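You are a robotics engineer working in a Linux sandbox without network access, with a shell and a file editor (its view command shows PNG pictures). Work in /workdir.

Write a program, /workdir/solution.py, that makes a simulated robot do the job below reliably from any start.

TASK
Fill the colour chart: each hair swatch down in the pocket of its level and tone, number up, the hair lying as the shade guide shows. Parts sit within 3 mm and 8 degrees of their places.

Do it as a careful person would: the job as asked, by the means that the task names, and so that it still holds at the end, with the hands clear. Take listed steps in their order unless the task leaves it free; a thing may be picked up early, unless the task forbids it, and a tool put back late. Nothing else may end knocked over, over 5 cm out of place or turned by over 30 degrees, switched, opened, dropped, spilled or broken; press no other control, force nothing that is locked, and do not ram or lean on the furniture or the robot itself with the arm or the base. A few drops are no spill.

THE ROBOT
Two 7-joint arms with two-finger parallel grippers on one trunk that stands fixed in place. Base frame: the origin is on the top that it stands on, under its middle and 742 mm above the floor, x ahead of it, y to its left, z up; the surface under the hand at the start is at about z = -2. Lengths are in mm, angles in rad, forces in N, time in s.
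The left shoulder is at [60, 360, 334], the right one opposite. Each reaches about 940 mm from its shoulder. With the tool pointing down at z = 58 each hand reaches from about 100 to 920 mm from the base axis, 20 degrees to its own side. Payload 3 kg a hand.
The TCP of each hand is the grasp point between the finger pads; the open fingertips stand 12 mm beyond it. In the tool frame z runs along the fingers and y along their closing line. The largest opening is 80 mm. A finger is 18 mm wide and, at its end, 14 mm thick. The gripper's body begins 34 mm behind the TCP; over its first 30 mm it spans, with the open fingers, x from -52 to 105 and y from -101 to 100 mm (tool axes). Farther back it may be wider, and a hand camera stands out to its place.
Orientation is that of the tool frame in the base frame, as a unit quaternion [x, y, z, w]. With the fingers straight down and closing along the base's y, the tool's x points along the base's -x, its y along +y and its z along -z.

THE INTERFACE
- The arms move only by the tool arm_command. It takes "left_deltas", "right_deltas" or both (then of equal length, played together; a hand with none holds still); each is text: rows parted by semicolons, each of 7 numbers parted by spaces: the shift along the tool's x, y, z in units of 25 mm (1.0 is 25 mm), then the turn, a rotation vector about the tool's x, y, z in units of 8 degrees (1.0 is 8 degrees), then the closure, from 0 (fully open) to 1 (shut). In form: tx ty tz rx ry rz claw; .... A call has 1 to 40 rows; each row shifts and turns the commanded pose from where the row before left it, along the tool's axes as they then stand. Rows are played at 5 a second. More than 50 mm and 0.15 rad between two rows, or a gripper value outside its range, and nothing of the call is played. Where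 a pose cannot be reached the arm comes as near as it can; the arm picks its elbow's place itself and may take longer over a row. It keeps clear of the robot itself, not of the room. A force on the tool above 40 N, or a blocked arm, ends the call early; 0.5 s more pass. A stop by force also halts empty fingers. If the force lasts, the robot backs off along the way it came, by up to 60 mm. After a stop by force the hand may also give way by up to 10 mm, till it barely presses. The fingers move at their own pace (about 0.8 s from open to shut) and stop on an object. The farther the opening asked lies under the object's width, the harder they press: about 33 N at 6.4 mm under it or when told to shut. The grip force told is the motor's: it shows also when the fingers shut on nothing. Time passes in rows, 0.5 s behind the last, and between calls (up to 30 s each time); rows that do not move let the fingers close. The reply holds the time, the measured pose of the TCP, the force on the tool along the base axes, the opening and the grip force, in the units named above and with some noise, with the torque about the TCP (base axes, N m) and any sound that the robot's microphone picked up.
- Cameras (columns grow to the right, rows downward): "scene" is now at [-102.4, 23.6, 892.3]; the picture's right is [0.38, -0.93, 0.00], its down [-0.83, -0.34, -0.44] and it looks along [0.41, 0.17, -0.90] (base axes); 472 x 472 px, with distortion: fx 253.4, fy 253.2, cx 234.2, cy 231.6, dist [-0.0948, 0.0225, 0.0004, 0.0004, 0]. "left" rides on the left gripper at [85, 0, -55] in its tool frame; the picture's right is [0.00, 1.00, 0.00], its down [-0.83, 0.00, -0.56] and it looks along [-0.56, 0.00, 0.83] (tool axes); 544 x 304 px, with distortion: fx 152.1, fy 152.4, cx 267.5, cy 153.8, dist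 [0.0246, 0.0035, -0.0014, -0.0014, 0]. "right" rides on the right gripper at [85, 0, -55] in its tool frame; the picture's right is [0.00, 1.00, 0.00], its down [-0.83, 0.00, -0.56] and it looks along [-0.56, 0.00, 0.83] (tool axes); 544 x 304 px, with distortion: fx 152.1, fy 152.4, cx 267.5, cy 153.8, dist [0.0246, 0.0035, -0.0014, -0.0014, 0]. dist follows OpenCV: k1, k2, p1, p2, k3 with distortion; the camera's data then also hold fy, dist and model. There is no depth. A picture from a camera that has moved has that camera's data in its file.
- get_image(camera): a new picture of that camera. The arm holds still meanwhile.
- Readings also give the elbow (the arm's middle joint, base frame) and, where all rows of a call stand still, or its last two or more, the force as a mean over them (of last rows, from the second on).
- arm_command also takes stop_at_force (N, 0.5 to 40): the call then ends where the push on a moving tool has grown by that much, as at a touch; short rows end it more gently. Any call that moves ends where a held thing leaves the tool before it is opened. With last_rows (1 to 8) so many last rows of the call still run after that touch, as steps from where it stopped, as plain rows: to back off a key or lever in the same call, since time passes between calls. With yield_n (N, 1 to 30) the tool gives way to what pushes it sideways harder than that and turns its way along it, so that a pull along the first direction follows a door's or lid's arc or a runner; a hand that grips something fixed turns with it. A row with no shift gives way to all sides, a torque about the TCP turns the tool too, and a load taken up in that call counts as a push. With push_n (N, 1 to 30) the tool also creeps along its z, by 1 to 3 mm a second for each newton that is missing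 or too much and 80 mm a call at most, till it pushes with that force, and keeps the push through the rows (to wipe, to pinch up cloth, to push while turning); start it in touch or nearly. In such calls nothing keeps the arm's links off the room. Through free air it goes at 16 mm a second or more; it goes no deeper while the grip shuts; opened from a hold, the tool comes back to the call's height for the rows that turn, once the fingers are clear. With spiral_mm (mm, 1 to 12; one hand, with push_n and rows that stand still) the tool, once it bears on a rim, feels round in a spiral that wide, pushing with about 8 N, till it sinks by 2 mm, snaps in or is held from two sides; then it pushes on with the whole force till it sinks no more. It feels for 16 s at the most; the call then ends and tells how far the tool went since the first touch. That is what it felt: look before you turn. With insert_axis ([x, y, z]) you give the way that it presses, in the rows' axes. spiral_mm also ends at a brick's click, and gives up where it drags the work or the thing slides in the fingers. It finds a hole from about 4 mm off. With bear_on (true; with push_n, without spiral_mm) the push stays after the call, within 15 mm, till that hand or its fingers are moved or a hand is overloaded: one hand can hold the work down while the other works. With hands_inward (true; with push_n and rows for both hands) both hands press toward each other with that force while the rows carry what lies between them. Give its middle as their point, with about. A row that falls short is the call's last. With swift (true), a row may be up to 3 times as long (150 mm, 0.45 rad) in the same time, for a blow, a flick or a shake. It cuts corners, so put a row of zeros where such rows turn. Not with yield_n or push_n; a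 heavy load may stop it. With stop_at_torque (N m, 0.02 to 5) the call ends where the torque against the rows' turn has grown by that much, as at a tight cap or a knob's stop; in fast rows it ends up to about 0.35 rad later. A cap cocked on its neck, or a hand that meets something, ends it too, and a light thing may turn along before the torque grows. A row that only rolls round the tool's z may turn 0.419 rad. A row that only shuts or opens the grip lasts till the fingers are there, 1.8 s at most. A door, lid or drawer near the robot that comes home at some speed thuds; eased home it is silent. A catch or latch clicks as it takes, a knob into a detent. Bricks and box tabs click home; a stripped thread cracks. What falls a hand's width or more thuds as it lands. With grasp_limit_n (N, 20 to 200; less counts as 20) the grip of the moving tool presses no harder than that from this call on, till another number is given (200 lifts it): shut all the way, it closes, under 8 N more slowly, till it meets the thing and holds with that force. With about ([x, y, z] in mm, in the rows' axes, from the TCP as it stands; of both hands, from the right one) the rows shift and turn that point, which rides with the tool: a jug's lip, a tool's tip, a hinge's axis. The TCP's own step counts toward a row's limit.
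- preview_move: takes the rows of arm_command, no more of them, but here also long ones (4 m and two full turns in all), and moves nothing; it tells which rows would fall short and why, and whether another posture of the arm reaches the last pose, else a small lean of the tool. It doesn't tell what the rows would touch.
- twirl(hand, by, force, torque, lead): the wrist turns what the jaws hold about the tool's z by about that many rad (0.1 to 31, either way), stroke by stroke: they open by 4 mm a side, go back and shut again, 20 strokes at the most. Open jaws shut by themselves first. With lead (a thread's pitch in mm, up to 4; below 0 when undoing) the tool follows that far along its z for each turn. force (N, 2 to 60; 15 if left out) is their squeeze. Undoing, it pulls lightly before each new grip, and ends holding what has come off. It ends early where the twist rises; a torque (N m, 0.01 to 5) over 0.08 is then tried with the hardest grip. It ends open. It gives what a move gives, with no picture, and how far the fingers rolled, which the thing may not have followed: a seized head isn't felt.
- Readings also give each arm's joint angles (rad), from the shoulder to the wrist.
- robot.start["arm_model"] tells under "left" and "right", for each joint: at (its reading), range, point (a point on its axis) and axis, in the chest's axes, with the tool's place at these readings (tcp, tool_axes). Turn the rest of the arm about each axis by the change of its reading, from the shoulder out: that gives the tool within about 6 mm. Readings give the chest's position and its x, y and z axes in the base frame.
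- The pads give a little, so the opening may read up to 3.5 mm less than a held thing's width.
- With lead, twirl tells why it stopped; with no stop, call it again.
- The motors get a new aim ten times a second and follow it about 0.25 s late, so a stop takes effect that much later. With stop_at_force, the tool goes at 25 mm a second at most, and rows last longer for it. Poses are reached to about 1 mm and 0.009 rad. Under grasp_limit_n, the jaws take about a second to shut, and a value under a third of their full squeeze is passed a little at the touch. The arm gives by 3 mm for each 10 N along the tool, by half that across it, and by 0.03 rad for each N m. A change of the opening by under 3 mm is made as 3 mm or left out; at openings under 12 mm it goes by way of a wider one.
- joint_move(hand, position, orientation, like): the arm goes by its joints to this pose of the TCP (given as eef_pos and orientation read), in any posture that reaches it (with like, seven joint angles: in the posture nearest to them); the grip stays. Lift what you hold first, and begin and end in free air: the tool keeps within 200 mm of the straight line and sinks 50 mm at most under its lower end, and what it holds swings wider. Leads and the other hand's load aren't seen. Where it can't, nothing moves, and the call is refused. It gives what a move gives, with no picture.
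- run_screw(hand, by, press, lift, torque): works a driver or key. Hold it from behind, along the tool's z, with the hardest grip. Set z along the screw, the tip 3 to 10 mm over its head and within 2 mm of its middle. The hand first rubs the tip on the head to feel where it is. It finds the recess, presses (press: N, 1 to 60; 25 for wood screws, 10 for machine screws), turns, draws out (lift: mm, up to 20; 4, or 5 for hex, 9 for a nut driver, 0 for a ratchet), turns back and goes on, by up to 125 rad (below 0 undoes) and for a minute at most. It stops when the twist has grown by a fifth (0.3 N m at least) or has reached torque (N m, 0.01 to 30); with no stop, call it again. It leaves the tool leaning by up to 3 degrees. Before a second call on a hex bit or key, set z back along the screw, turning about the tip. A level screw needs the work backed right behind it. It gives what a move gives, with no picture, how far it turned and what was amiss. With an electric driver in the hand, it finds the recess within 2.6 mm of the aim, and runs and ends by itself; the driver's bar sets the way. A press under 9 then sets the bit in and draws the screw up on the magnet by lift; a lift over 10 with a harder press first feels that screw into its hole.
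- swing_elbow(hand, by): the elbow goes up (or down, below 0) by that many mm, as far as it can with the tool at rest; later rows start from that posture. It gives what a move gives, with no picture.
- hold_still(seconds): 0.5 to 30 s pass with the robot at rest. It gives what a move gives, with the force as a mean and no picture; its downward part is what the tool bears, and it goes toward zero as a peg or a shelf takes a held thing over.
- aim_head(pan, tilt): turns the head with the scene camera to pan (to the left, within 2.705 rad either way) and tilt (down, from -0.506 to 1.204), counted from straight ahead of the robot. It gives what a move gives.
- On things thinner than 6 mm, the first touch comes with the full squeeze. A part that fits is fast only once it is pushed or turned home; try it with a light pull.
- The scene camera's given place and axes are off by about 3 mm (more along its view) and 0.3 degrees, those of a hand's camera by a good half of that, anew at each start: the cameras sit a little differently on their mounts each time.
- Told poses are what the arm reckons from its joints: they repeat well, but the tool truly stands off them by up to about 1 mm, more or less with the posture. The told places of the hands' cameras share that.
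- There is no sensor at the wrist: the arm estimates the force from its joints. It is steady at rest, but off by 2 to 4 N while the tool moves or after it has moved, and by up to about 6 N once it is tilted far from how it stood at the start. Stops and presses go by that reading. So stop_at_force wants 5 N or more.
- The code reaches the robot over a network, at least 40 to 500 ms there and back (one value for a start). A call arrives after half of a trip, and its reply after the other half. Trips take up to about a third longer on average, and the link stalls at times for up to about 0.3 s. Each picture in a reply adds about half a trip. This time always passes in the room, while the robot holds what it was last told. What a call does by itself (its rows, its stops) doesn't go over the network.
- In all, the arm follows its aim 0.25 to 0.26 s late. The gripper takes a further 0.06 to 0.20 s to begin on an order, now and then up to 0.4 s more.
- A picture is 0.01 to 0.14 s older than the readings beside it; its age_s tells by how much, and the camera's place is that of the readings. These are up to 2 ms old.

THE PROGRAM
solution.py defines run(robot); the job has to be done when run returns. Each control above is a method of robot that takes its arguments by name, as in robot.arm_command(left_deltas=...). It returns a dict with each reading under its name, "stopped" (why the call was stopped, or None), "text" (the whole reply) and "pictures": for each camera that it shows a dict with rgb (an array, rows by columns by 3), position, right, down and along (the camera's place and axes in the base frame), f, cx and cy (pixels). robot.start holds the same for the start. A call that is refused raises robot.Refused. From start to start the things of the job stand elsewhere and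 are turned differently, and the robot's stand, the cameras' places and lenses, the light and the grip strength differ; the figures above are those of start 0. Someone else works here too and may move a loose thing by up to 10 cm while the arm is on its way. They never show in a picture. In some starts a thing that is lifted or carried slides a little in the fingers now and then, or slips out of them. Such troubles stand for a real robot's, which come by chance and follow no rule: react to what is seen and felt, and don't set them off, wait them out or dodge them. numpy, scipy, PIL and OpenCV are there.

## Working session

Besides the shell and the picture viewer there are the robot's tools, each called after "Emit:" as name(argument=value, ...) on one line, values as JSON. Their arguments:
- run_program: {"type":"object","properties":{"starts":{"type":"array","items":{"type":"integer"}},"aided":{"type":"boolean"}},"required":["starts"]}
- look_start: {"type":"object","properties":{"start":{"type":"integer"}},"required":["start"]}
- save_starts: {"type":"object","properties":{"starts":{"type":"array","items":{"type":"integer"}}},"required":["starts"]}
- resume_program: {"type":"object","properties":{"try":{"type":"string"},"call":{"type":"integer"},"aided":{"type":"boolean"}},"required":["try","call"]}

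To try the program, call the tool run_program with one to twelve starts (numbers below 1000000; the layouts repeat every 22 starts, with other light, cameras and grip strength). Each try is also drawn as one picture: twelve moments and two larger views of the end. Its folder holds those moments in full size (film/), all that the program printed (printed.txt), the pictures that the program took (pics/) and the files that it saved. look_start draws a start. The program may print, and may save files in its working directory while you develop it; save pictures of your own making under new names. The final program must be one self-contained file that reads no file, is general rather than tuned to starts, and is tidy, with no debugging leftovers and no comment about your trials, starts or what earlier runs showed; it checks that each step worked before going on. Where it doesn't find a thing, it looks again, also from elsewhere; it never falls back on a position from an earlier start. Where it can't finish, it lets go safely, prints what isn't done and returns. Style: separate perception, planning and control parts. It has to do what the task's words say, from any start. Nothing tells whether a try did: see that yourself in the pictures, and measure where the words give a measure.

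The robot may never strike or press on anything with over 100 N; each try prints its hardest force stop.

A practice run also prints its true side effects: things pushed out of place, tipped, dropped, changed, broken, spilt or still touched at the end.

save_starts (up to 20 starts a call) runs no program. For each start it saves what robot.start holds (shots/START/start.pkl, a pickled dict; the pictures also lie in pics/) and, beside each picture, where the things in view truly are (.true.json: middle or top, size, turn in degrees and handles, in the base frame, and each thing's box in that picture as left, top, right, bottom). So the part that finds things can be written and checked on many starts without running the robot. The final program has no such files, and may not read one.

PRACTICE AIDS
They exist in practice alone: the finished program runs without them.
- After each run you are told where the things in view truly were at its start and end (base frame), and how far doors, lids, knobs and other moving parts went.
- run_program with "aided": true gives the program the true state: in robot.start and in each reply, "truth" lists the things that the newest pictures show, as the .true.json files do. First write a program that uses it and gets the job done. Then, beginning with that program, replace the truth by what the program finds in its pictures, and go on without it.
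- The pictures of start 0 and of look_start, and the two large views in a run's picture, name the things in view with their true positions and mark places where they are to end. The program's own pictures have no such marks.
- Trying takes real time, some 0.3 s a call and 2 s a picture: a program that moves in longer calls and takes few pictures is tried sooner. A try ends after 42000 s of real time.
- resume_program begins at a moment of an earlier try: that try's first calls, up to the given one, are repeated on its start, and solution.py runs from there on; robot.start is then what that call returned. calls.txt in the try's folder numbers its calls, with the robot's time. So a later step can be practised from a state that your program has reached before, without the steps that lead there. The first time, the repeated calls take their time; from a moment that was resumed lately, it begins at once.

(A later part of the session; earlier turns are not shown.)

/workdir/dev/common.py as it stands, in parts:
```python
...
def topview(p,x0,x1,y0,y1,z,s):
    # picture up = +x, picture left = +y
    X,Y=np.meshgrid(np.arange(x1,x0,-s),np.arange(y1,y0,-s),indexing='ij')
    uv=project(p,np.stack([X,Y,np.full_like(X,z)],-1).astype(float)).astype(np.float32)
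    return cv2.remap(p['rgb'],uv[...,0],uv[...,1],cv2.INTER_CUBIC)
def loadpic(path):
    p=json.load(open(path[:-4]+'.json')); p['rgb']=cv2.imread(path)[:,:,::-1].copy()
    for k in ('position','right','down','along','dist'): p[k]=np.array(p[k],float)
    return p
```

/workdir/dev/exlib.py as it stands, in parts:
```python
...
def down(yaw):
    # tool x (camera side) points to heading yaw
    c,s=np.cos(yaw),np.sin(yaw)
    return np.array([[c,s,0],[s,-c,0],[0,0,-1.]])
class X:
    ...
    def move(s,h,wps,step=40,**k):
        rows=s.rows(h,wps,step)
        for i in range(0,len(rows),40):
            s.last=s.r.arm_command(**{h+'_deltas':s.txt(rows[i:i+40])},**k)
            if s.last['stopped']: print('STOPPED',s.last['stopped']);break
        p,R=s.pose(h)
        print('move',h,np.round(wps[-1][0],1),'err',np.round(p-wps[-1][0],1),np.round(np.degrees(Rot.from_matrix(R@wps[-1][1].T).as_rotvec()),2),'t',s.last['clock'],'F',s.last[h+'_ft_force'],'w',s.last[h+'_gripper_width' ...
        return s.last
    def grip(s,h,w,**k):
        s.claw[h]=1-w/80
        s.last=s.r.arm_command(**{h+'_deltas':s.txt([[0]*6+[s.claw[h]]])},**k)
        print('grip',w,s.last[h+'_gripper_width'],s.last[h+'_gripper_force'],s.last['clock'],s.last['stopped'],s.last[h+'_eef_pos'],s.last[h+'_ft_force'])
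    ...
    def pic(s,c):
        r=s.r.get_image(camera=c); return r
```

```bash
cd /workdir/runs/004_start4; ls . pics film; cut -c1-420 printed.txt | head -60; cut -c1-150 calls.txt | head -30
```

```text
.:
calls.txt
film
film.png
pics
printed.txt
solution.py

film:
00_0s.png
01_0s.png
02_5s.png
03_5s.png
04_5s.png
05_5s.png
06_9s.png
07_9s.png
08_9s.png
09_9s.png
10_14s.png
11_14s.png

pics:
000_left.json
000_left.png
000_right.json
000_right.png
000_scene.json
000_scene.png
002_left.json
002_left.png
004_left.json
004_left.png
006_left.json
006_left.png
011_right.json
011_right.png
012_scene.json
012_scene.png
014_left.json
014_left.png
015_right.json
015_right.png
dict_keys(['stopped', 'text', 'clock', 'left_eef_pos', 'left_orientation', 'left_ft_force', 'left_wrist_torque', 'left_gripper_width', 'left_gripper_force', 'left_joint angles', 'left_elbow', 'right_eef_pos', 'right_orientation', 'right_ft_force', 'right_wrist_torque', 'right_gripper_width', 'right_gripper_force', 'right_joint angles', 'right_elbow', 'chest position', 'chest axes', 'head pan, tilt', 'pictures', 'arm_
None
move left [400  60 200] err [-0.3  0.3 -0.6] [ 0.11 -0.    0.11] t 1.9 F [0.5, -1.0, 1.3] w 80.1 []
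clock: 1.9
left_eef_pos: [399.7, 60.3, 199.4]
left_orientation: [-0.001, 1.0, 0.001, 0.0]
left_ft_force: [0.5, -1.0, 1.3]
left_wrist_torque: [0.02, 0.09, 0.13]
left_gripper_width: 80.1
left_gripper_force: 0.1
left_joint angles: [0.412, -0.072, 0.314, 2.536, 0.033, 0.675, 0.7]
left_elbow: [100.9, 313.9, 655.1]
right_eef_pos: [441.1, -292.9, 319.1]
right_orientation: [-0.001, 1.0, 0.001, 0.0]
right_ft_force: [-0.2, 0.1, -0.2]
right_wrist_torque: [-0.02, -0.03, 0.03]
right_gripper_width: 80.1
right_gripper_force: 0.0
right_joint angles: [0.087, -0.482, 0.082, 2.59, 0.047, 1.031, 0.134]
right_elbow: [-14.0, -360.1, 652.0]
left joints allow a turn about the tool's z of: [4.363, -1.396]
chest position: [0.0, 0.1, 333.8]
chest axes: [[1.0, 0.0, 0.0], [0.0, 1.0, 0.0], [0.0, 0.0, 1.0]]
head pan, tilt: [0.016, 1.201]
dict_keys(['stopped', 'text', 'clock', 'left_eef_pos', 'left_orientation', 'left_ft_force', 'left_wrist_torque', 'left_gripper_width', 'left_gripper_force', 'left_joint angles', 'left_elbow', 'right_eef_pos', 'right_orientation', 'right_ft_force', 'right_wrist_torque', 'right_gripper_width', 'right_gripper_force', 'right_joint angles', 'right_elbow', "left joints allow a turn about the tool's z of", 'chest position',
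taken
dict_keys(['stopped', 'text', 'taken', 'pictures'])
move left [400   0 100] err [0.3 0.1 0.4] [0.11 0.11 0.11] t 3.2 F [-1.6, -0.1, 0.7] w 80.1 []
move left [400   0  45] err [-0.2 -0.8 -0.5] [ 0.    0.   -0.34] t 4.3 F [-0.7, -2.0, 0.5] w 80.1 []
move left [400   0  45] err [-0.1  0.3  1.1] [-0.11 -0.11  0.11] t 5.2 F [0.4, -3.3, 0.4] w 80.1 []
move left [400   0  45] err [ 0.7 -0.4 -0.5] [-0.11  0.    0.11] t 6.0 F [0.8, -2.4, -0.2] w 80.1 []
move right [ 400 -330  120] err [0.3 0.  0.3] [ 0.05  0.18 -0.03] t 9.0 F [-0.7, 1.0, 2.2] w 80.1 []
move left [380  60  45] err [ 0.4  0.5 -1.1] [-0.08 -0.24 -0.4 ] t 12.2 F [-0.2, -1.2, 0.0] w 80.1 []
(100, 0, 30) 0.01 {'stopped': None, 'text': 'every row is in reach', 'every row is in reach': '', 'pictures': {}}
(100, 0, 30) 1.5707963267948966 {'stopped': None, 'text': "left hand would fall short: row 1 (row 1: the arm would meet the robot's body; short by 36.0 mm and 0.0 rad; no clear posture reaches the last pose from here)", 'left hand would fall short': "row 1 (row 1: the arm would meet the robot's body; short by 36.0 mm and 0.0 rad; no clear posture reaches the last pose from here)", 'pictures': {}}
(100, 0, 30) 3.141592653589793 {'stopped': None, 'text': "left hand would fall short: row 1 (row 1: the arm would meet the robot's body; short by 34.0 mm and 0.175 rad; no clear posture reaches the last pose from here; it does with the tool turned by [-0.367, 0.367, 0.0] rad about the base axes)", 'left hand would fall short': "row 1 (row 1: the arm would meet the robot's body; short by 34.0 mm and 0.175 rad; no clea
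(150, 0, 30) 0.01 {'stopped': None, 'text': 'every row is in reach', 'every row is in reach': '', 'pictures': {}}
(150, 0, 30) 1.5707963267948966 {'stopped': None, 'text': 'every row is in reach', 'every row is in reach': '', 'pictures': {}}
(150, 0, 30) 3.141592653589793 {'stopped': None, 'text': 'every row is in reach', 'every row is in reach': '', 'pictures': {}}
(60, 240, 30) 0.01 {'stopped': None, 'text': "left hand would fall short: row 1 (row 1: the arm would meet the robot's body; short by 121.0 mm and 0.506 rad; no clear posture reaches the last pose from here)", 'left hand would fall short': "row 1 (row 1: the arm would meet the robot's body; short by 121.0 mm and 0.506 rad; no clear posture reaches the last pose from here)", 'pictures': {}}
(60, 240, 30) 1.5707963267948966 {'stopped': None, 'text': "left hand would fall short: row 1 (row 1: the arm would meet the robot's body; short by 109.0 mm and 0.0 rad; no clear posture reaches the last pose from here)", 'left hand would fall short': "row 1 (row 1: the arm would meet the robot's body; short by 109.0 mm and 0.0 rad; no clear posture reaches the last pose from here)", 'pictures': {}}
(60, 240, 30) 3.141592653589793 {'stopped': None, 'text': "left hand would fall short: row 1 (row 1: the arm would meet the robot's body; short by 85.0 mm and 0.349 rad; no clear posture reaches the last pose from here)", 'left hand would fall short': "row 1 (row 1: the arm would meet the robot's body; short by 85.0 mm and 0.349 rad; no clear posture reaches the last pose from here)", 'pictures': {}}
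(200, 360, 30) 0.01 {'stopped': None, 'text': "left hand would fall short: row 1 (row 1: the arm would meet the robot's body; short by 30.0 mm and 0.14 rad; no clear posture reaches the last pose from here; it does with the tool turned by [-0.367, 0.367, 0.0] rad about the base axes)", 'left hand would fall short': "row 1 (row 1: the arm would meet the robot's body; short by 30.0 mm and 0.14 rad; no clear posture rea
(200, 360, 30) 1.5707963267948966 {'stopped': None, 'text': "left hand would fall short: row 1 (row 1: the arm would meet the robot's body; short by 89.0 mm and 0.0 rad; no clear posture reaches the last pose from here)", 'left hand would fall short': "row 1 (row 1: the arm would meet the robot's body; short by 89.0 mm and 0.0 rad; no clear posture reaches the last pose from here)", 'pictures': {}}
(200, 360, 30) 3.141592653589793 {'stopped': None, 'text': "left hand would fall short: row 1 (row 1: the arm would meet the robot's body; short by 105.0 mm and 0.471 rad; no clear posture reaches the last pose from here)", 'left hand would fall short': "row 1 (row 1: the arm would meet the robot's body; short by 105.0 mm and 0.471 rad; no clear posture reaches the last pose from here)", 'pictures': {}}
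1 1.9 s arm_command
2 2.0 s get_image
3 3.2 s arm_command
4 3.3 s get_image
5 4.3 s arm_command
6 4.4 s get_image
7 5.2 s arm_command
8 6.0 s arm_command
9 9.0 s arm_command
10 9.1 s get_image
11 9.2 s get_image
12 12.2 s arm_command
13 12.3 s get_image
14 12.4 s get_image
15 12.5 s preview_move
16 12.6 s preview_move
17 12.7 s preview_move
18 12.9 s preview_move
19 12.9 s preview_move
20 13.0 s preview_move
21 13.1 s preview_move
22 13.2 s preview_move
23 13.3 s preview_move
24 13.3 s preview_move
25 13.4 s preview_move
26 13.5 s preview_move
```

```bash
cd /workdir; cat > dev/mont.py <<'E'
import sys,cv2,numpy as np
# mont.py scale cols files...  (hand pictures turned upright)
s=float(sys.argv[1]);n=int(sys.argv[2]);ims=[]
for f in sys.argv[3:]:
    im=cv2.imread(f)
    if im.shape[:2]==(304,544): im=im[::-1,::-1]
    im=cv2.resize(im,None,fx=s,fy=s,interpolation=cv2.INTER_CUBIC if s>=1 else cv2.INTER_AREA)
    cv2.putText(im,f.split('/')[-1][:-4],(3,14),0,0.5,(0,0,255),1); ims.append(im)
H=max(i.shape[0] for i in ims);W=max(i.shape[1] for i in ims)
ims=[cv2.copyMakeBorder(i,0,H-i.shape[0],0,W-i.shape[1],0) for i in ims]
while len(ims)%n: ims.append(ims[0]*0)
cv2.imwrite('/workdir/tmp/m.png',np.vstack([np.hstack(ims[i:i+n]) for i in range(0,len(ims),n)]))
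E
cd runs/004_start4/pics; python3 /workdir/dev/mont.py 1.7 2 002_left.png 004_left.png 006_left.png 011_right.png 014_left.png 015_right.png
```

```text
(no output)
```

View /workdir/tmp/m.png

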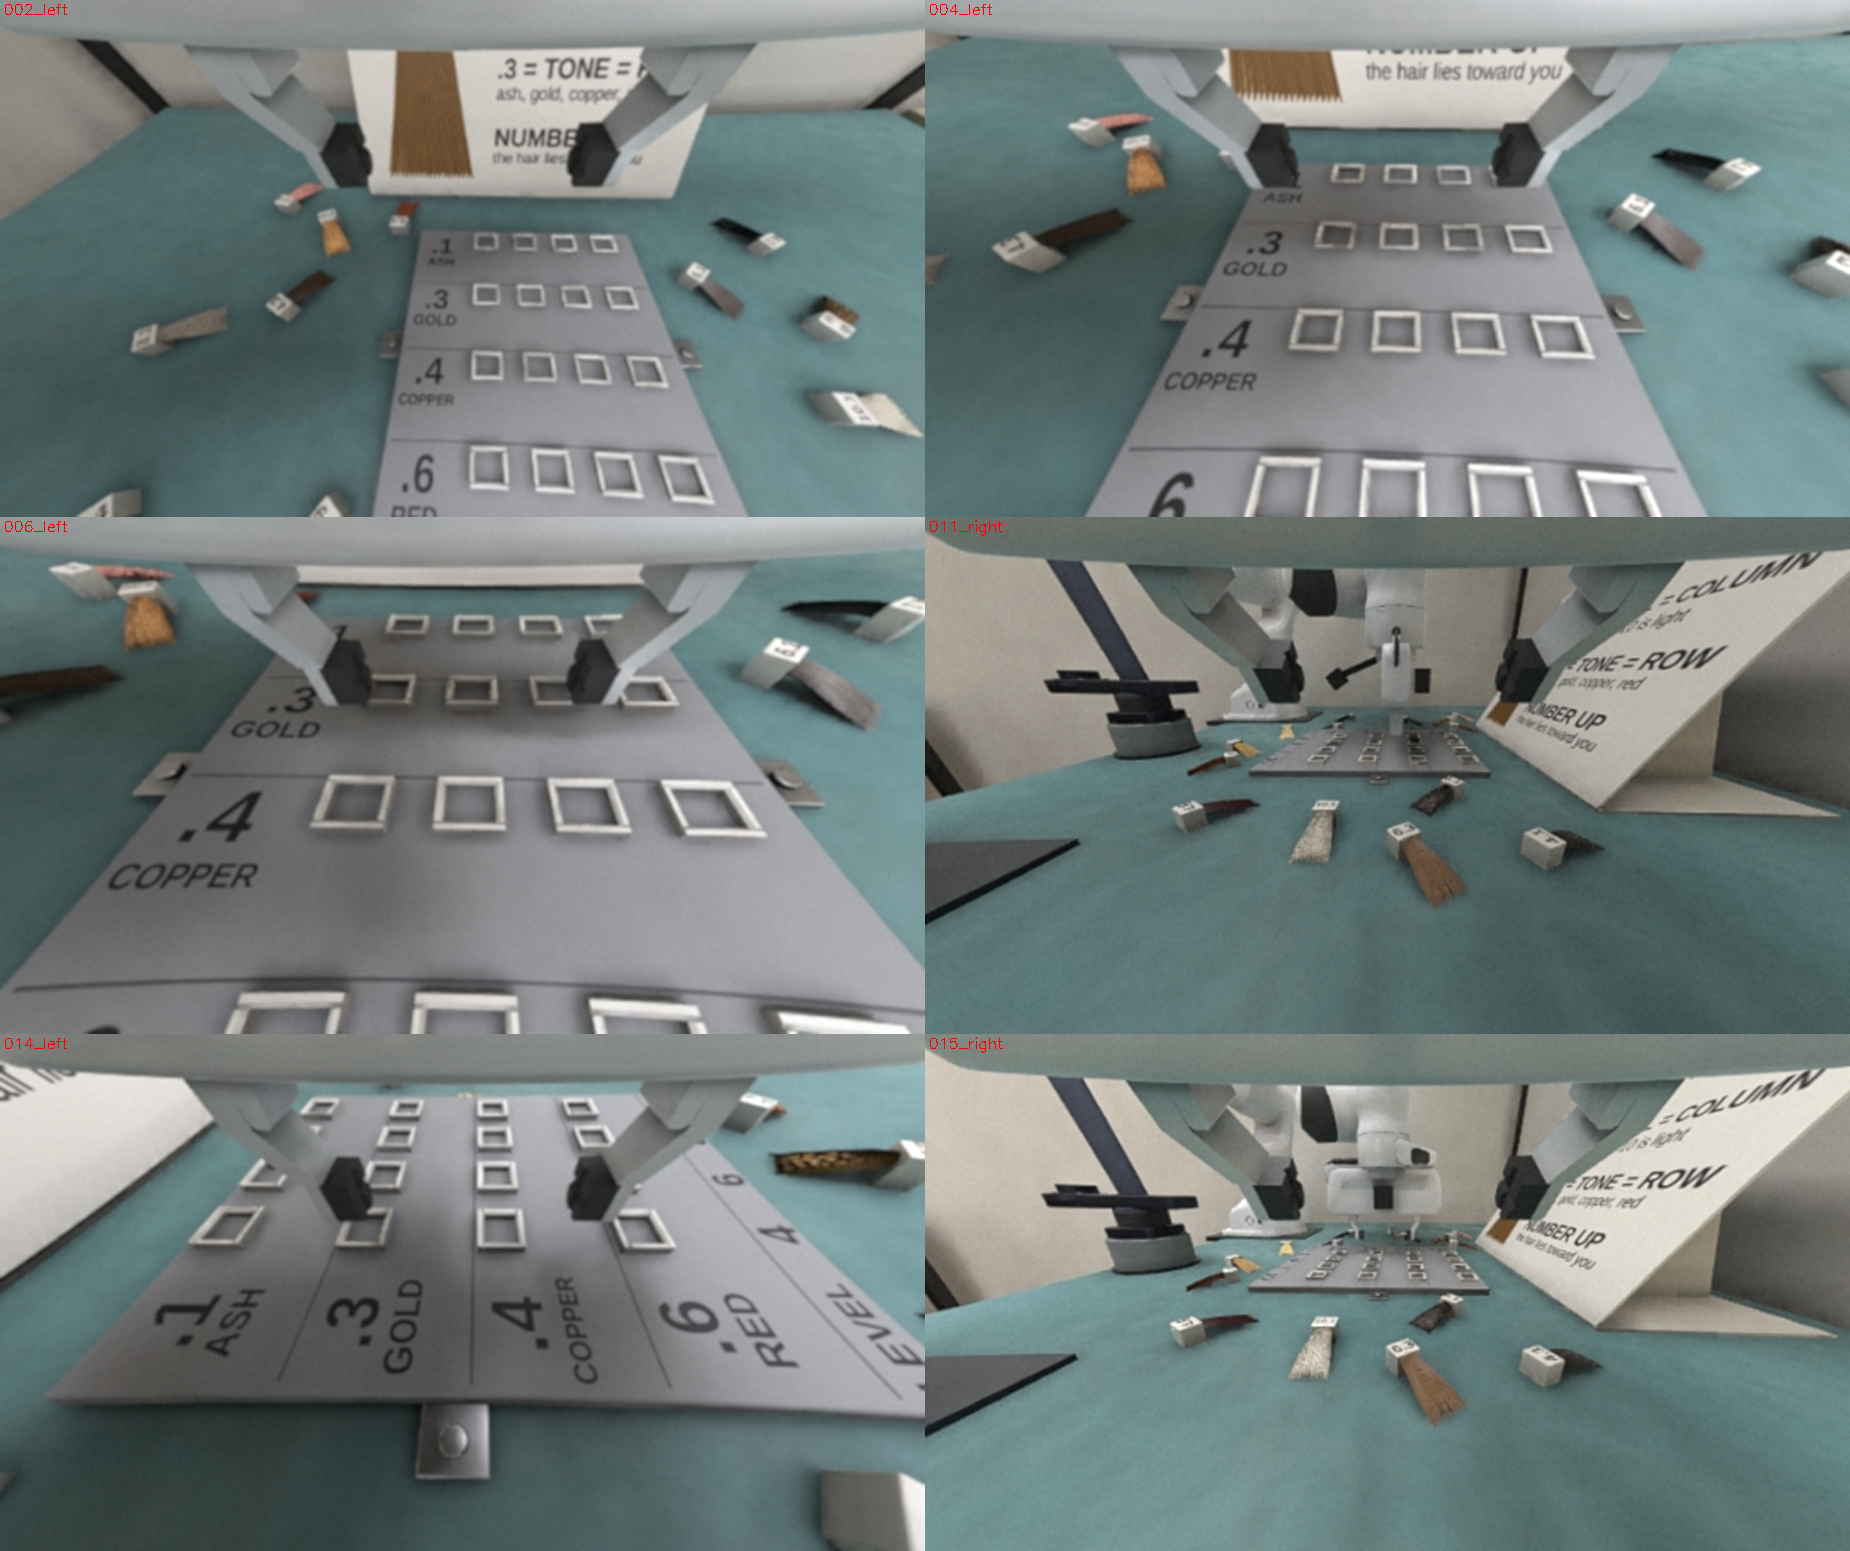

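View /workdir/runs/004_start4/film.png

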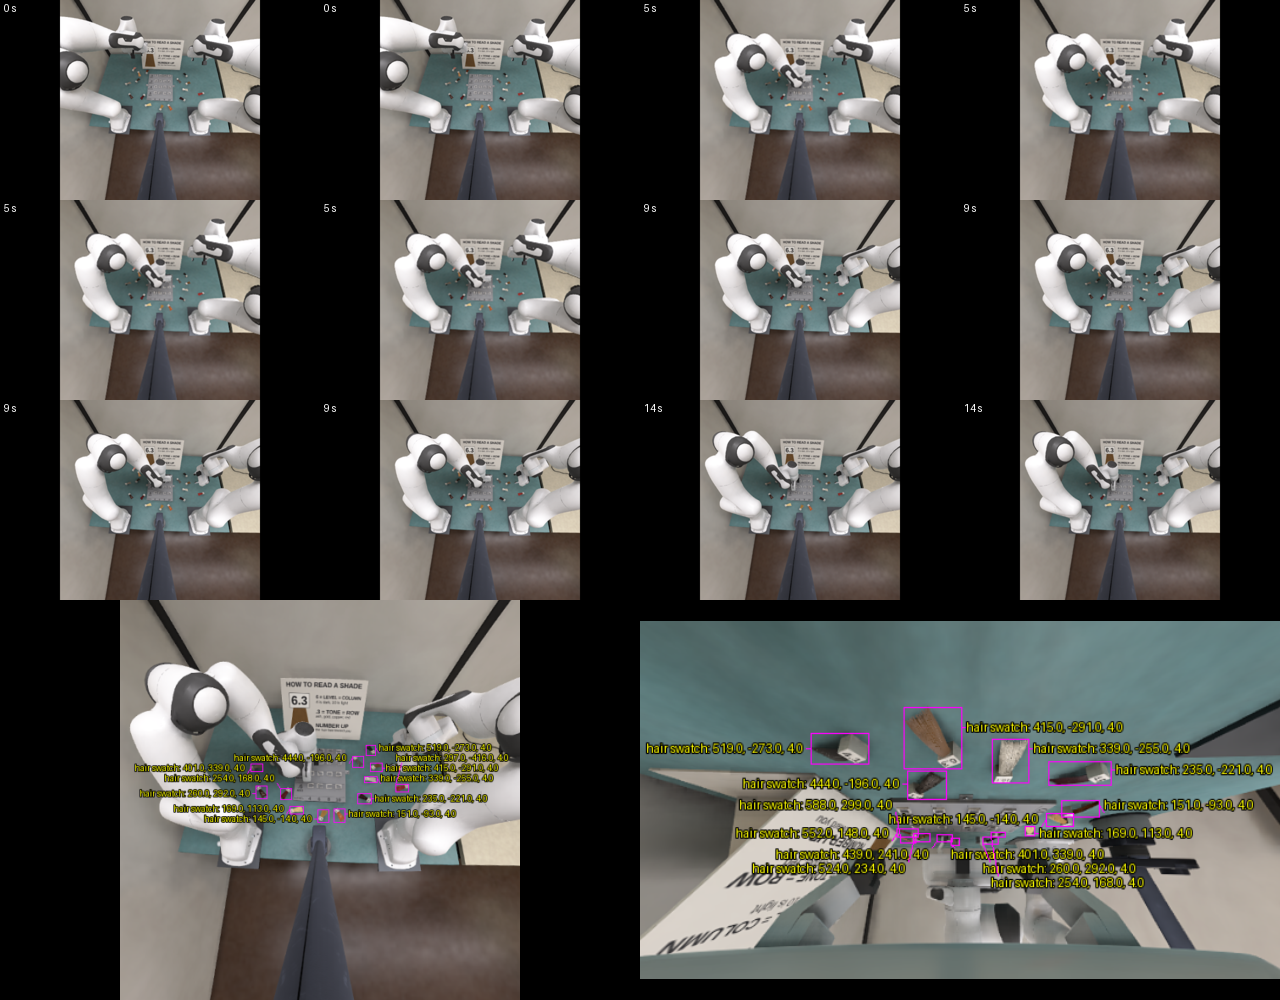

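```bash
cd /workdir; cat > dev/ex2.py <<'E'
def run(robot):
    x=X(robot); h='right'
    x.move('left',[((400,350,300),down(np.pi))])
    T=lambda a:Rot.from_euler('y',a,degrees=True).as_matrix()
    x.move(h,[((400,0,160),down(np.pi))]); x.pic(h)
    x.move(h,[((400,0,130),down(np.pi)@T(34))]); x.pic(h)
    x.move(h,[((400,0,40),down(np.pi)@T(20))]); x.pic(h)
    x.move(h,[((420,0,30),down(np.pi))]); x.pic(h)
    x.move(h,[((340,0,30),down(np.pi))]); x.pic(h)
    for i in range(6):
        r=robot.arm_command(right_deltas='0 0 0 0 0 0 0'); print(r['right_eef_pos'],r['right_orientation'],r['right_ft_force'],r['right_joint angles'])
    for i in range(2):
        r=robot.hold_still(seconds=1); print('hs',r['right_eef_pos'],r['right_orientation'],r['right_ft_force'])
    for i in range(8):
        r=robot.arm_command(right_deltas='0.02 0 0 0 0 0 0'); print(r['right_eef_pos'],r['right_orientation'],r['right_ft_force'],r['right_joint angles'])
    for i in range(8):
        r=robot.arm_command(right_deltas='0 0 %f 0 0 0 0'%(0.6*(-1)**(i+1))); print(r['right_eef_pos'],r['right_orientation'],r['right_ft_force'],r['right_joint angles'])
    x.last=r
    x.move(h,[((340,0,60),down(np.pi)),((380,-60,60),down(-np.pi/2)),((380,-60,30),down(-np.pi/2))]); x.pic(h)
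    # swatch at 339,-255 yaw -1, block at +y end
    x.move(h,[((380,-60,60),down(-np.pi/2)),((339,-160,60),down(-np.pi/2)),((339,-160,30),down(-np.pi/2))]); x.pic(h)
    x.move(h,[((339,-200,40),down(-np.pi/2))]); x.pic(h)
    x.grip(h,45)
    x.move(h,[((339,-236,40),down(-np.pi/2))]); x.pic(h)
    x.move(h,[((339,-236,15),down(-np.pi/2))]); x.pic(h)
    x.grip(h,0); x.pic(h)
    x.move(h,[((339,-236,100),down(-np.pi/2))]); x.pic(h)
    x.move(h,[((380,-30,150),down(np.pi))]); x.pic(h)
    x.move('left',[((380,200,200),down(np.pi/2)),((380,100,160),down(np.pi/2)@T(-70))]); x.pic('left')
    x.move(h,[((380,-30,150),down(-np.pi/2))]); x.pic('left')
    x.move(h,[((380,30,130),down(-np.pi/2))]); x.pic('left')
    print(x.last['text'])
E
cat dev/exlib.py dev/ex2.py > solution.py
```

```text
(no output)
```

Emit:
run_program(starts=[4])

```text
start 4: the program ran to its end; ended at 57 s after 58 calls; force stops 0; side effects: cc swatch is still touched; picture: runs/005_start4/film.png
truly, at the start (base frame, mm): hair swatch middle [519.0, -273.0, 4.0], turned 116.0 degrees; hair swatch middle [444.0, -196.0, 4.0], turned -47.0 degrees; hair swatch middle [401.0, 339.0, 4.0], turned 28.0 degrees; hair swatch middle [339.0, -255.0, 4.0], turned -1.0 degrees; hair swatch middle [439.0, 241.0, 4.0], turned 58.0 degrees; hair swatch middle [415.0, -291.0, 4.0], turned 32.0 degrees; hair swatch middle [145.0, -14.0, 4.0], turned 63.0 degrees; hair swatch middle [169.0, 113.0, 4.0], turned 19.0 degrees; hair swatch middle [260.0, 292.0, 4.0], turned -52.0 degrees; hair swatch middle [552.0, 148.0, 4.0], turned 84.0 degrees; hair swatch middle [151.0, -93.0, 4.0], turned -55.0 degrees; hair swatch middle [524.0, 234.0, 4.0], turned -66.0 degrees; hair swatch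 middle [235.0, -221.0, 4.0], turned 145.0 degrees; hair swatch middle [254.0, 168.0, 4.0], turned -128.0 degrees; hair swatch middle [297.0, -416.0, 4.0], turned -166.0 degrees; hair swatch middle [588.0, 299.0, 4.0], turned 72.0 degrees
truly, at the end (base frame, mm): hair swatch middle [519.0, -273.0, 4.0], turned 116.0 degrees; hair swatch middle [444.0, -196.0, 4.0], turned -47.0 degrees; hair swatch middle [401.0, 339.0, 4.0], turned 28.0 degrees; hair swatch middle [380.0, 11.0, 119.0], turned 0.0 degrees; hair swatch middle [439.0, 241.0, 4.0], turned 58.0 degrees; hair swatch middle [415.0, -291.0, 4.0], turned 32.0 degrees; hair swatch middle [145.0, -14.0, 4.0], turned 63.0 degrees; hair swatch middle [169.0, 113.0, 4.0], turned 19.0 degrees; hair swatch middle [260.0, 292.0, 4.0], turned -52.0 degrees; hair swatch middle [552.0, 148.0, 4.0], turned 84.0 degrees; hair swatch middle [151.0, -93.0, 4.0], turned -55.0 degrees; hair swatch middle [524.0, 234.0, 4.0], turned -66.0 degrees; hair swatch middle [235.0, -221.0, 4.0], turned 145.0 degrees; hair swatch middle [254.0, 168.0, 4.0], turned -128.0 degrees; hair swatch middle [297.0, -416.0, 4.0], turned -166.0 degrees; hair swatch middle [588.0, 299.0, 4.0], turned 72.0 degrees
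0.709, 0.41, 0.157, 2.51, -0.276, 0.232, 1.121]
[335.2, -0.7, 45.0] [0.0, 1.0, 0.001, 0.001] [0.6, 0.4, -0.3] [0.686, 0.361, 0.183, 2.525, -0.253, 0.265, 1.103]
[335.3, -0.8, 29.3] [0.0, 1.0, 0.0, 0.001] [-0.8, 0.2, 0.3] [0.709, 0.41, 0.155, 2.512, -0.276, 0.232, 1.121]
[334.9, 0.1, 44.4] [0.0, 1.0, 0.001, 0.001] [-0.6, -0.2, -0.8] [0.689, 0.363, 0.183, 2.524, -0.253, 0.265, 1.103]
[335.4, -0.8, 29.6] [0.0, 1.0, 0.001, 0.001] [-0.7, 0.5, 0.7] [0.709, 0.408, 0.155, 2.512, -0.274, 0.232, 1.119]
move right [380 -60  30] err [0.5 0.3 0.3] [-0.32 -0.16  0.08] t 34.2 F [-0.3, -1.1, 0.3] w 80.1 []
move right [ 339 -160   30] err [-0.5  0.5 -0.1] [0.24 0.08 0.16] t 35.9 F [-1.1, -0.9, -0.7] w 80.1 []
move right [ 339 -200   40] err [ 0.5 -0.3  0.4] [-0.08  0.08  0.16] t 37.1 F [0.0, 0.4, -0.8] w 80.1 []
grip 45 45.1 0.0 38.4 None [339.5, -200.3, 40.3] [-0.3, 0.1, -1.1]
move right [ 339 -236   40] err [-1.3 -0.1 -0.3] [ 0.24  0.08 -0.16] t 39.2 F [0.4, -0.6, 0.6] w 45.1 []
move right [ 339 -236   15] err [0.8 0.1 0.2] [-0.08 -0.08 -0.32] t 40.1 F [-1.2, 0.2, 0.6] w 45.1 []
grip 0 19.2 34.9 41.9 None [339.9, -235.7, 15.3] [-1.0, 0.3, 0.7]
move right [ 339 -236  100] err [-0.2  0.  -0.5] [ 0.   -0.16  0.16] t 43.7 F [-0.2, -0.1, -0.1] w 19.2 []
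move right [380 -30 150] err [ 0.2  0.5 -0.2] [0.11 0.23 0.  ] t 46.9 F [-0.1, -0.2, 0.2] w 19.2 []
move left [380 100 160] err [-1.8  0.7 -0.1] [ 0.04 -0.11 -0.02] t 52.7 F [0.3, -0.5, -1.8] w 80.1 []
move right [380 -30 150] err [ 0.2  0.3 -0.7] [-0.08  0.08 -0.16] t 55.8 F [-0.8, -0.2, -0.2] w 19.2 []
move right [380  30 130] err [ 0.4  0.1 -0.1] [-0.08 -0.41  0.16] t 56.9 F [-1.0, -0.2, 0.5] w 19.2 []
clock: 56.9
left_eef_pos: [378.3, 100.8, 160.0]
left_orientation: [0.58, 0.579, -0.405, 0.406]
left_ft_force: [0.6, 0.0, -1.9]
left_wrist_torque: [-0.25, -0.25, 0.03]
left_gripper_width: 80.1
left_gripper_force: 0.1
left_joint angles: [1.997, -0.463, -1.709, 2.744, 1.585, 0.723, -2.836]
left_elbow: [197.0, 464.0, 611.8]
right_eef_pos: [380.4, 30.1, 129.9]
right_orientation: [0.708, -0.706, 0.003, -0.002]
right_ft_force: [-1.0, -0.2, 0.5]
right_wrist_torque: [0.03, -0.13, -0.07]
right_gripper_width: 19.2
right_gripper_force: 35.0
right_joint angles: [-1.379, -0.339, 2.299, 2.368, 0.452, 0.588, -1.007]
right_elbow: [90.0, -194.0, 614.1]
right joints allow a turn about the tool's z of: [3.491, -2.793]
chest position: [0.0, 0.1, 333.8]
chest axes: [[1.0, 0.0, 0.0], [0.0, 1.0, 0.0], [0.0, 0.0, 1.0]]
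head pan, tilt: [0.016, 1.201]
```

```bash
cd /workdir/runs/005_start4; head -30 printed.txt; cd pics; python3 /workdir/dev/mont.py 1.15 3 $(ls 0*.png | grep -v 000_)
```

```text
move left [400 350 300] err [1.5 0.  0.3] [0.   0.   0.11] t 2.3 F [-0.6, -3.3, -0.2] w 80.1 []
move right [400   0 160] err [ 0.   0.  -0.4] [-0.11  0.    0.11] t 4.8 F [0.6, -1.3, 0.5] w 80.1 []
move right [400   0 130] err [0.1 0.  0.2] [ 0.29 -0.03  0.15] t 6.6 F [-0.7, -1.8, -1.7] w 80.1 []
move right [400   0  40] err [ 0.9 -0.1  0.6] [-0.06  0.39 -0.34] t 7.9 F [-0.1, -0.3, 0.2] w 80.1 []
move right [420   0  30] err [-0.1 -0.1  0.1] [-0.   -0.34 -0.11] t 9.2 F [-0.1, -0.2, -0.8] w 80.1 []
move right [340   0  30] err [-0.9 -0.6 -0.6] [ 0.11 -0.23  0.11] t 10.3 F [0.2, 0.2, 0.5] w 80.1 []
[339.1, -0.5, 29.3] [0.0, 1.0, 0.001, 0.001] [0.2, -0.1, 0.3] [0.7, 0.414, 0.159, 2.505, -0.278, 0.236, 1.115]
[339.2, -0.5, 29.3] [0.0, 1.0, 0.001, 0.001] [0.0, -0.1, 0.4] [0.7, 0.414, 0.159, 2.505, -0.278, 0.236, 1.115]
[339.2, -0.5, 29.3] [0.0, 1.0, 0.001, 0.001] [0.1, -0.1, 0.3] [0.7, 0.414, 0.159, 2.505, -0.278, 0.236, 1.115]
[339.2, -0.5, 29.3] [0.0, 1.0, 0.001, 0.001] [0.1, -0.1, 0.3] [0.7, 0.414, 0.159, 2.505, -0.278, 0.236, 1.115]
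[339.2, -0.5, 29.3] [0.0, 1.0, 0.001, 0.001] [0.1, -0.2, 0.4] [0.7, 0.414, 0.159, 2.505, -0.278, 0.236, 1.115]
[339.2, -0.5, 29.3] [0.0, 1.0, 0.001, 0.001] [0.1, -0.2, 0.3] [0.7, 0.414, 0.159, 2.505, -0.278, 0.236, 1.115]
hs [339.2, -0.5, 29.3] [0.0, 1.0, 0.001, 0.001] [0.1, -0.2, 0.3]
hs [339.2, -0.5, 29.3] [0.0, 1.0, 0.001, 0.001] [0.1, -0.1, 0.3]
[339.2, -0.5, 29.3] [0.0, 1.0, 0.001, 0.001] [0.2, -0.1, 0.3] [0.7, 0.414, 0.159, 2.505, -0.278, 0.236, 1.115]
[338.0, -0.6, 29.4] [0.0, 1.0, 0.001, 0.001] [-1.5, -0.5, 0.2] [0.702, 0.412, 0.157, 2.506, -0.278, 0.234, 1.117]
[338.1, -0.6, 29.4] [0.0, 1.0, 0.001, 0.001] [-1.5, -0.5, 0.2] [0.702, 0.412, 0.157, 2.506, -0.278, 0.234, 1.117]
[337.0, -0.6, 29.2] [0.0, 1.0, 0.001, 0.001] [-0.4, -0.1, 0.0] [0.705, 0.412, 0.157, 2.508, -0.278, 0.232, 1.119]
[337.0, -0.5, 29.3] [0.0, 1.0, 0.001, 0.001] [-0.4, -0.1, 0.0] [0.703, 0.412, 0.157, 2.508, -0.278, 0.234, 1.119]
[335.9, -0.8, 29.1] [0.0, 1.0, 0.001, 0.001] [-0.9, -0.7, 0.0] [0.707, 0.41, 0.157, 2.51, -0.279, 0.232, 1.121]
[335.9, -0.8, 29.1] [0.0, 1.0, 0.001, 0.001] [-0.9, -0.7, -0.1] [0.707, 0.41, 0.157, 2.51, -0.278, 0.232, 1.121]
[335.1, -0.8, 29.2] [0.0, 1.0, 0.001, 0.001] [-0.5, -0.6, 0.5] [0.709, 0.41, 0.157, 2.512, -0.279, 0.23, 1.124]
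[335.4, -0.5, 44.5] [0.0, 1.0, 0.001, 0.001] [-0.3, 0.3, 0.9] [0.686, 0.363, 0.185, 2.525, -0.255, 0.264, 1.105]
[335.1, -0.6, 29.3] [0.0, 1.0, 0.0, 0.001] [-0.9, -0.5, 0.5] [0.709, 0.41, 0.157, 2.51, -0.278, 0.232, 1.122]
[335.0, -0.8, 44.6] [0.0, 1.0, 0.001, 0.001] [-0.3, -1.0, -0.3] [0.686, 0.363, 0.183, 2.525, -0.255, 0.264, 1.105]
[335.5, -0.2, 29.3] [0.0, 1.0, 0.001, 0.001] [0.1, -0.9, 0.6] [0.709, 0.41, 0.157, 2.51, -0.276, 0.232, 1.121]
[335.2, -0.7, 45.0] [0.0, 1.0, 0.001, 0.001] [0.6, 0.4, -0.3] [0.686, 0.361, 0.183, 2.525, -0.253, 0.265, 1.103]
[335.3, -0.8, 29.3] [0.0, 1.0, 0.0, 0.001] [-0.8, 0.2, 0.3] [0.709, 0.41, 0.155, 2.512, -0.276, 0.232, 1.121]
[334.9, 0.1, 44.4] [0.0, 1.0, 0.001, 0.001] [-0.6, -0.2, -0.8] [0.689, 0.363, 0.183, 2.524, -0.253, 0.265, 1.103]
[335.4, -0.8, 29.6] [0.0, 1.0, 0.001, 0.001] [-0.7, 0.5, 0.7] [0.709, 0.408, 0.155, 2.512, -0.274, 0.232, 1.119]
```

View /workdir/tmp/m.png

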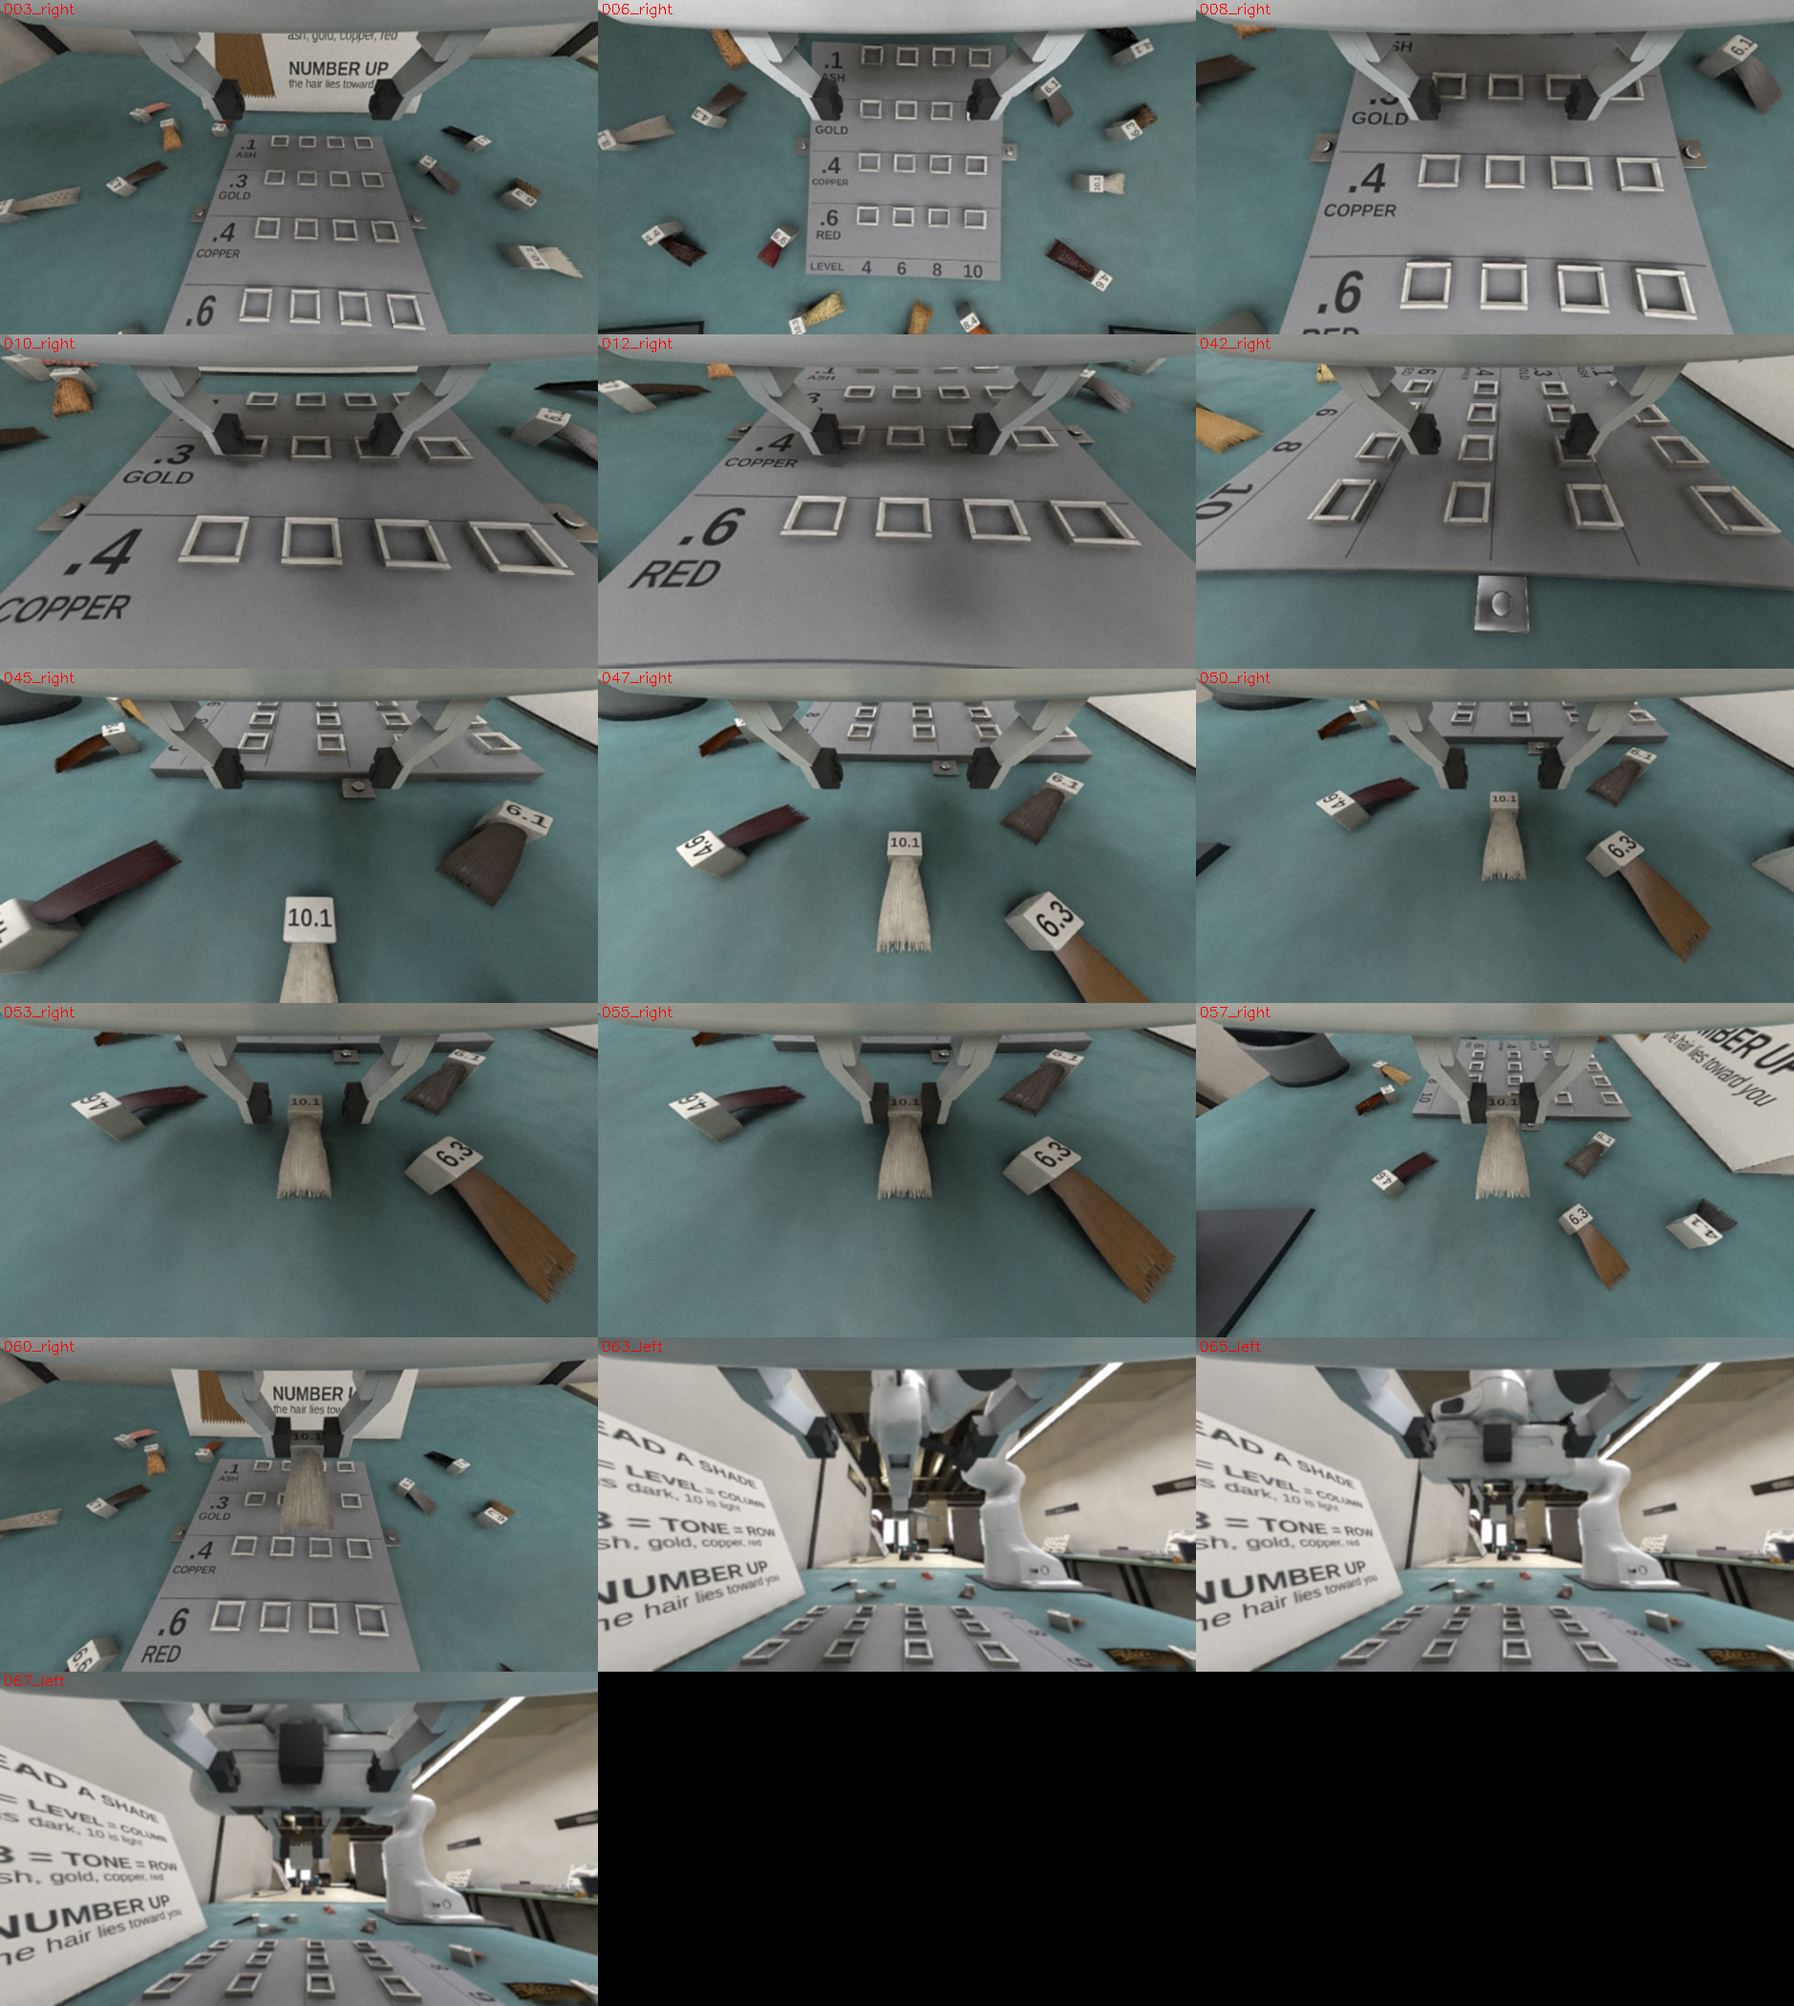

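```bash
cd /workdir/dev; cat > meas.py <<'E'
from common import *
d='/workdir/runs/005_start4/pics/'
P={k:loadpic(d+k+'_right.png') for k in ('003','006','008','010','012','042','045','047','050')}
def g(p,box,z,s=.25): 
    a=topview(p,*box,z,s).astype(np.float32).mean(2); return a-cv2.GaussianBlur(a,(0,0),16)
def shift(a,b):
    m=24; r=cv2.matchTemplate(a,b[m:-m,m:-m],cv2.TM_CCOEFF_NORMED); _,v,_,l=cv2.minMaxLoc(r); return round(v,2),(l[1]-m)*.25,(l[0]-m)*.25
for name,box,prs in [('text',(290,360,70,120),[('008','012'),('008','006'),('008','010')]),('rim',(330,375,-115,-35),[('008','042'),('010','042'),('008','012'),('008','006')]),('blk',(324,354,-250,-222),[('045','050'),('045','047')])]:
  for a,b in prs:
    print(name,a,b,[(z,)+shift(g(P[a],box,z),g(P[b],box,z)) for z in ((0,3,6) if name=='text' else (5,7,9) if name=='rim' else (11,13,15))])
im=topview(P['006'],200,540,-170,170,3,.35)[:,:,::-1]
im2=topview(P['008'],265,375,-70,30,7,.113)[:971,:,::-1]
cv2.imwrite('../tmp/a.png',np.hstack([im[:971],im2]))
c=[P['010']['rgb'][::-1,::-1][160:225,240:420],P['042']['rgb'][::-1,::-1][120:185,220:400],P['045']['rgb'][::-1,::-1][35:100,200:380]]
cv2.imwrite('../tmp/b.png',cv2.resize(np.vstack(c)[:,:,::-1],None,fx=6,fy=6,interpolation=cv2.INTER_CUBIC))
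E
python3 meas.py
```

```text
text 008 012 [(0, 0.92, 4.5, 2.0), (3, 0.95, 1.5, 0.75), (6, 0.95, -1.5, -0.25)]
text 008 006 [(0, 0.88, -0.5, -1.25), (3, 0.9, -0.25, -0.25), (6, 0.89, 0.0, 0.75)]
text 008 010 [(0, 0.53, 1.0, 1.75), (3, 0.52, 0.75, 0.5), (6, 0.52, 0.5, -0.5)]
rim 008 042 [(5, 0.79, 0.75, 6.0), (7, 0.79, 1.5, 3.25), (9, 0.77, 2.5, 0.0)]
rim 010 042 [(5, 0.57, -0.75, 6.0), (7, 0.67, 0.5, 4.0), (9, 0.65, 1.75, 0.25)]
rim 008 012 [(5, 0.49, 4.25, -1.0), (7, 0.5, 2.0, -0.25), (9, 0.51, -0.5, 0.5)]
rim 008 006 [(5, 0.91, -1.0, 0.5), (7, 0.91, -0.75, -0.25), (9, 0.9, -0.25, -0.75)]
blk 045 050 [(11, 0.84, 0.25, 0.0), (13, 0.87, 0.25, -1.75), (15, 0.88, 0.0, -3.5)]
blk 045 047 [(11, 0.92, 0.5, 0.5), (13, 0.92, 0.5, -0.5), (15, 0.95, 0.5, -1.25)]
```

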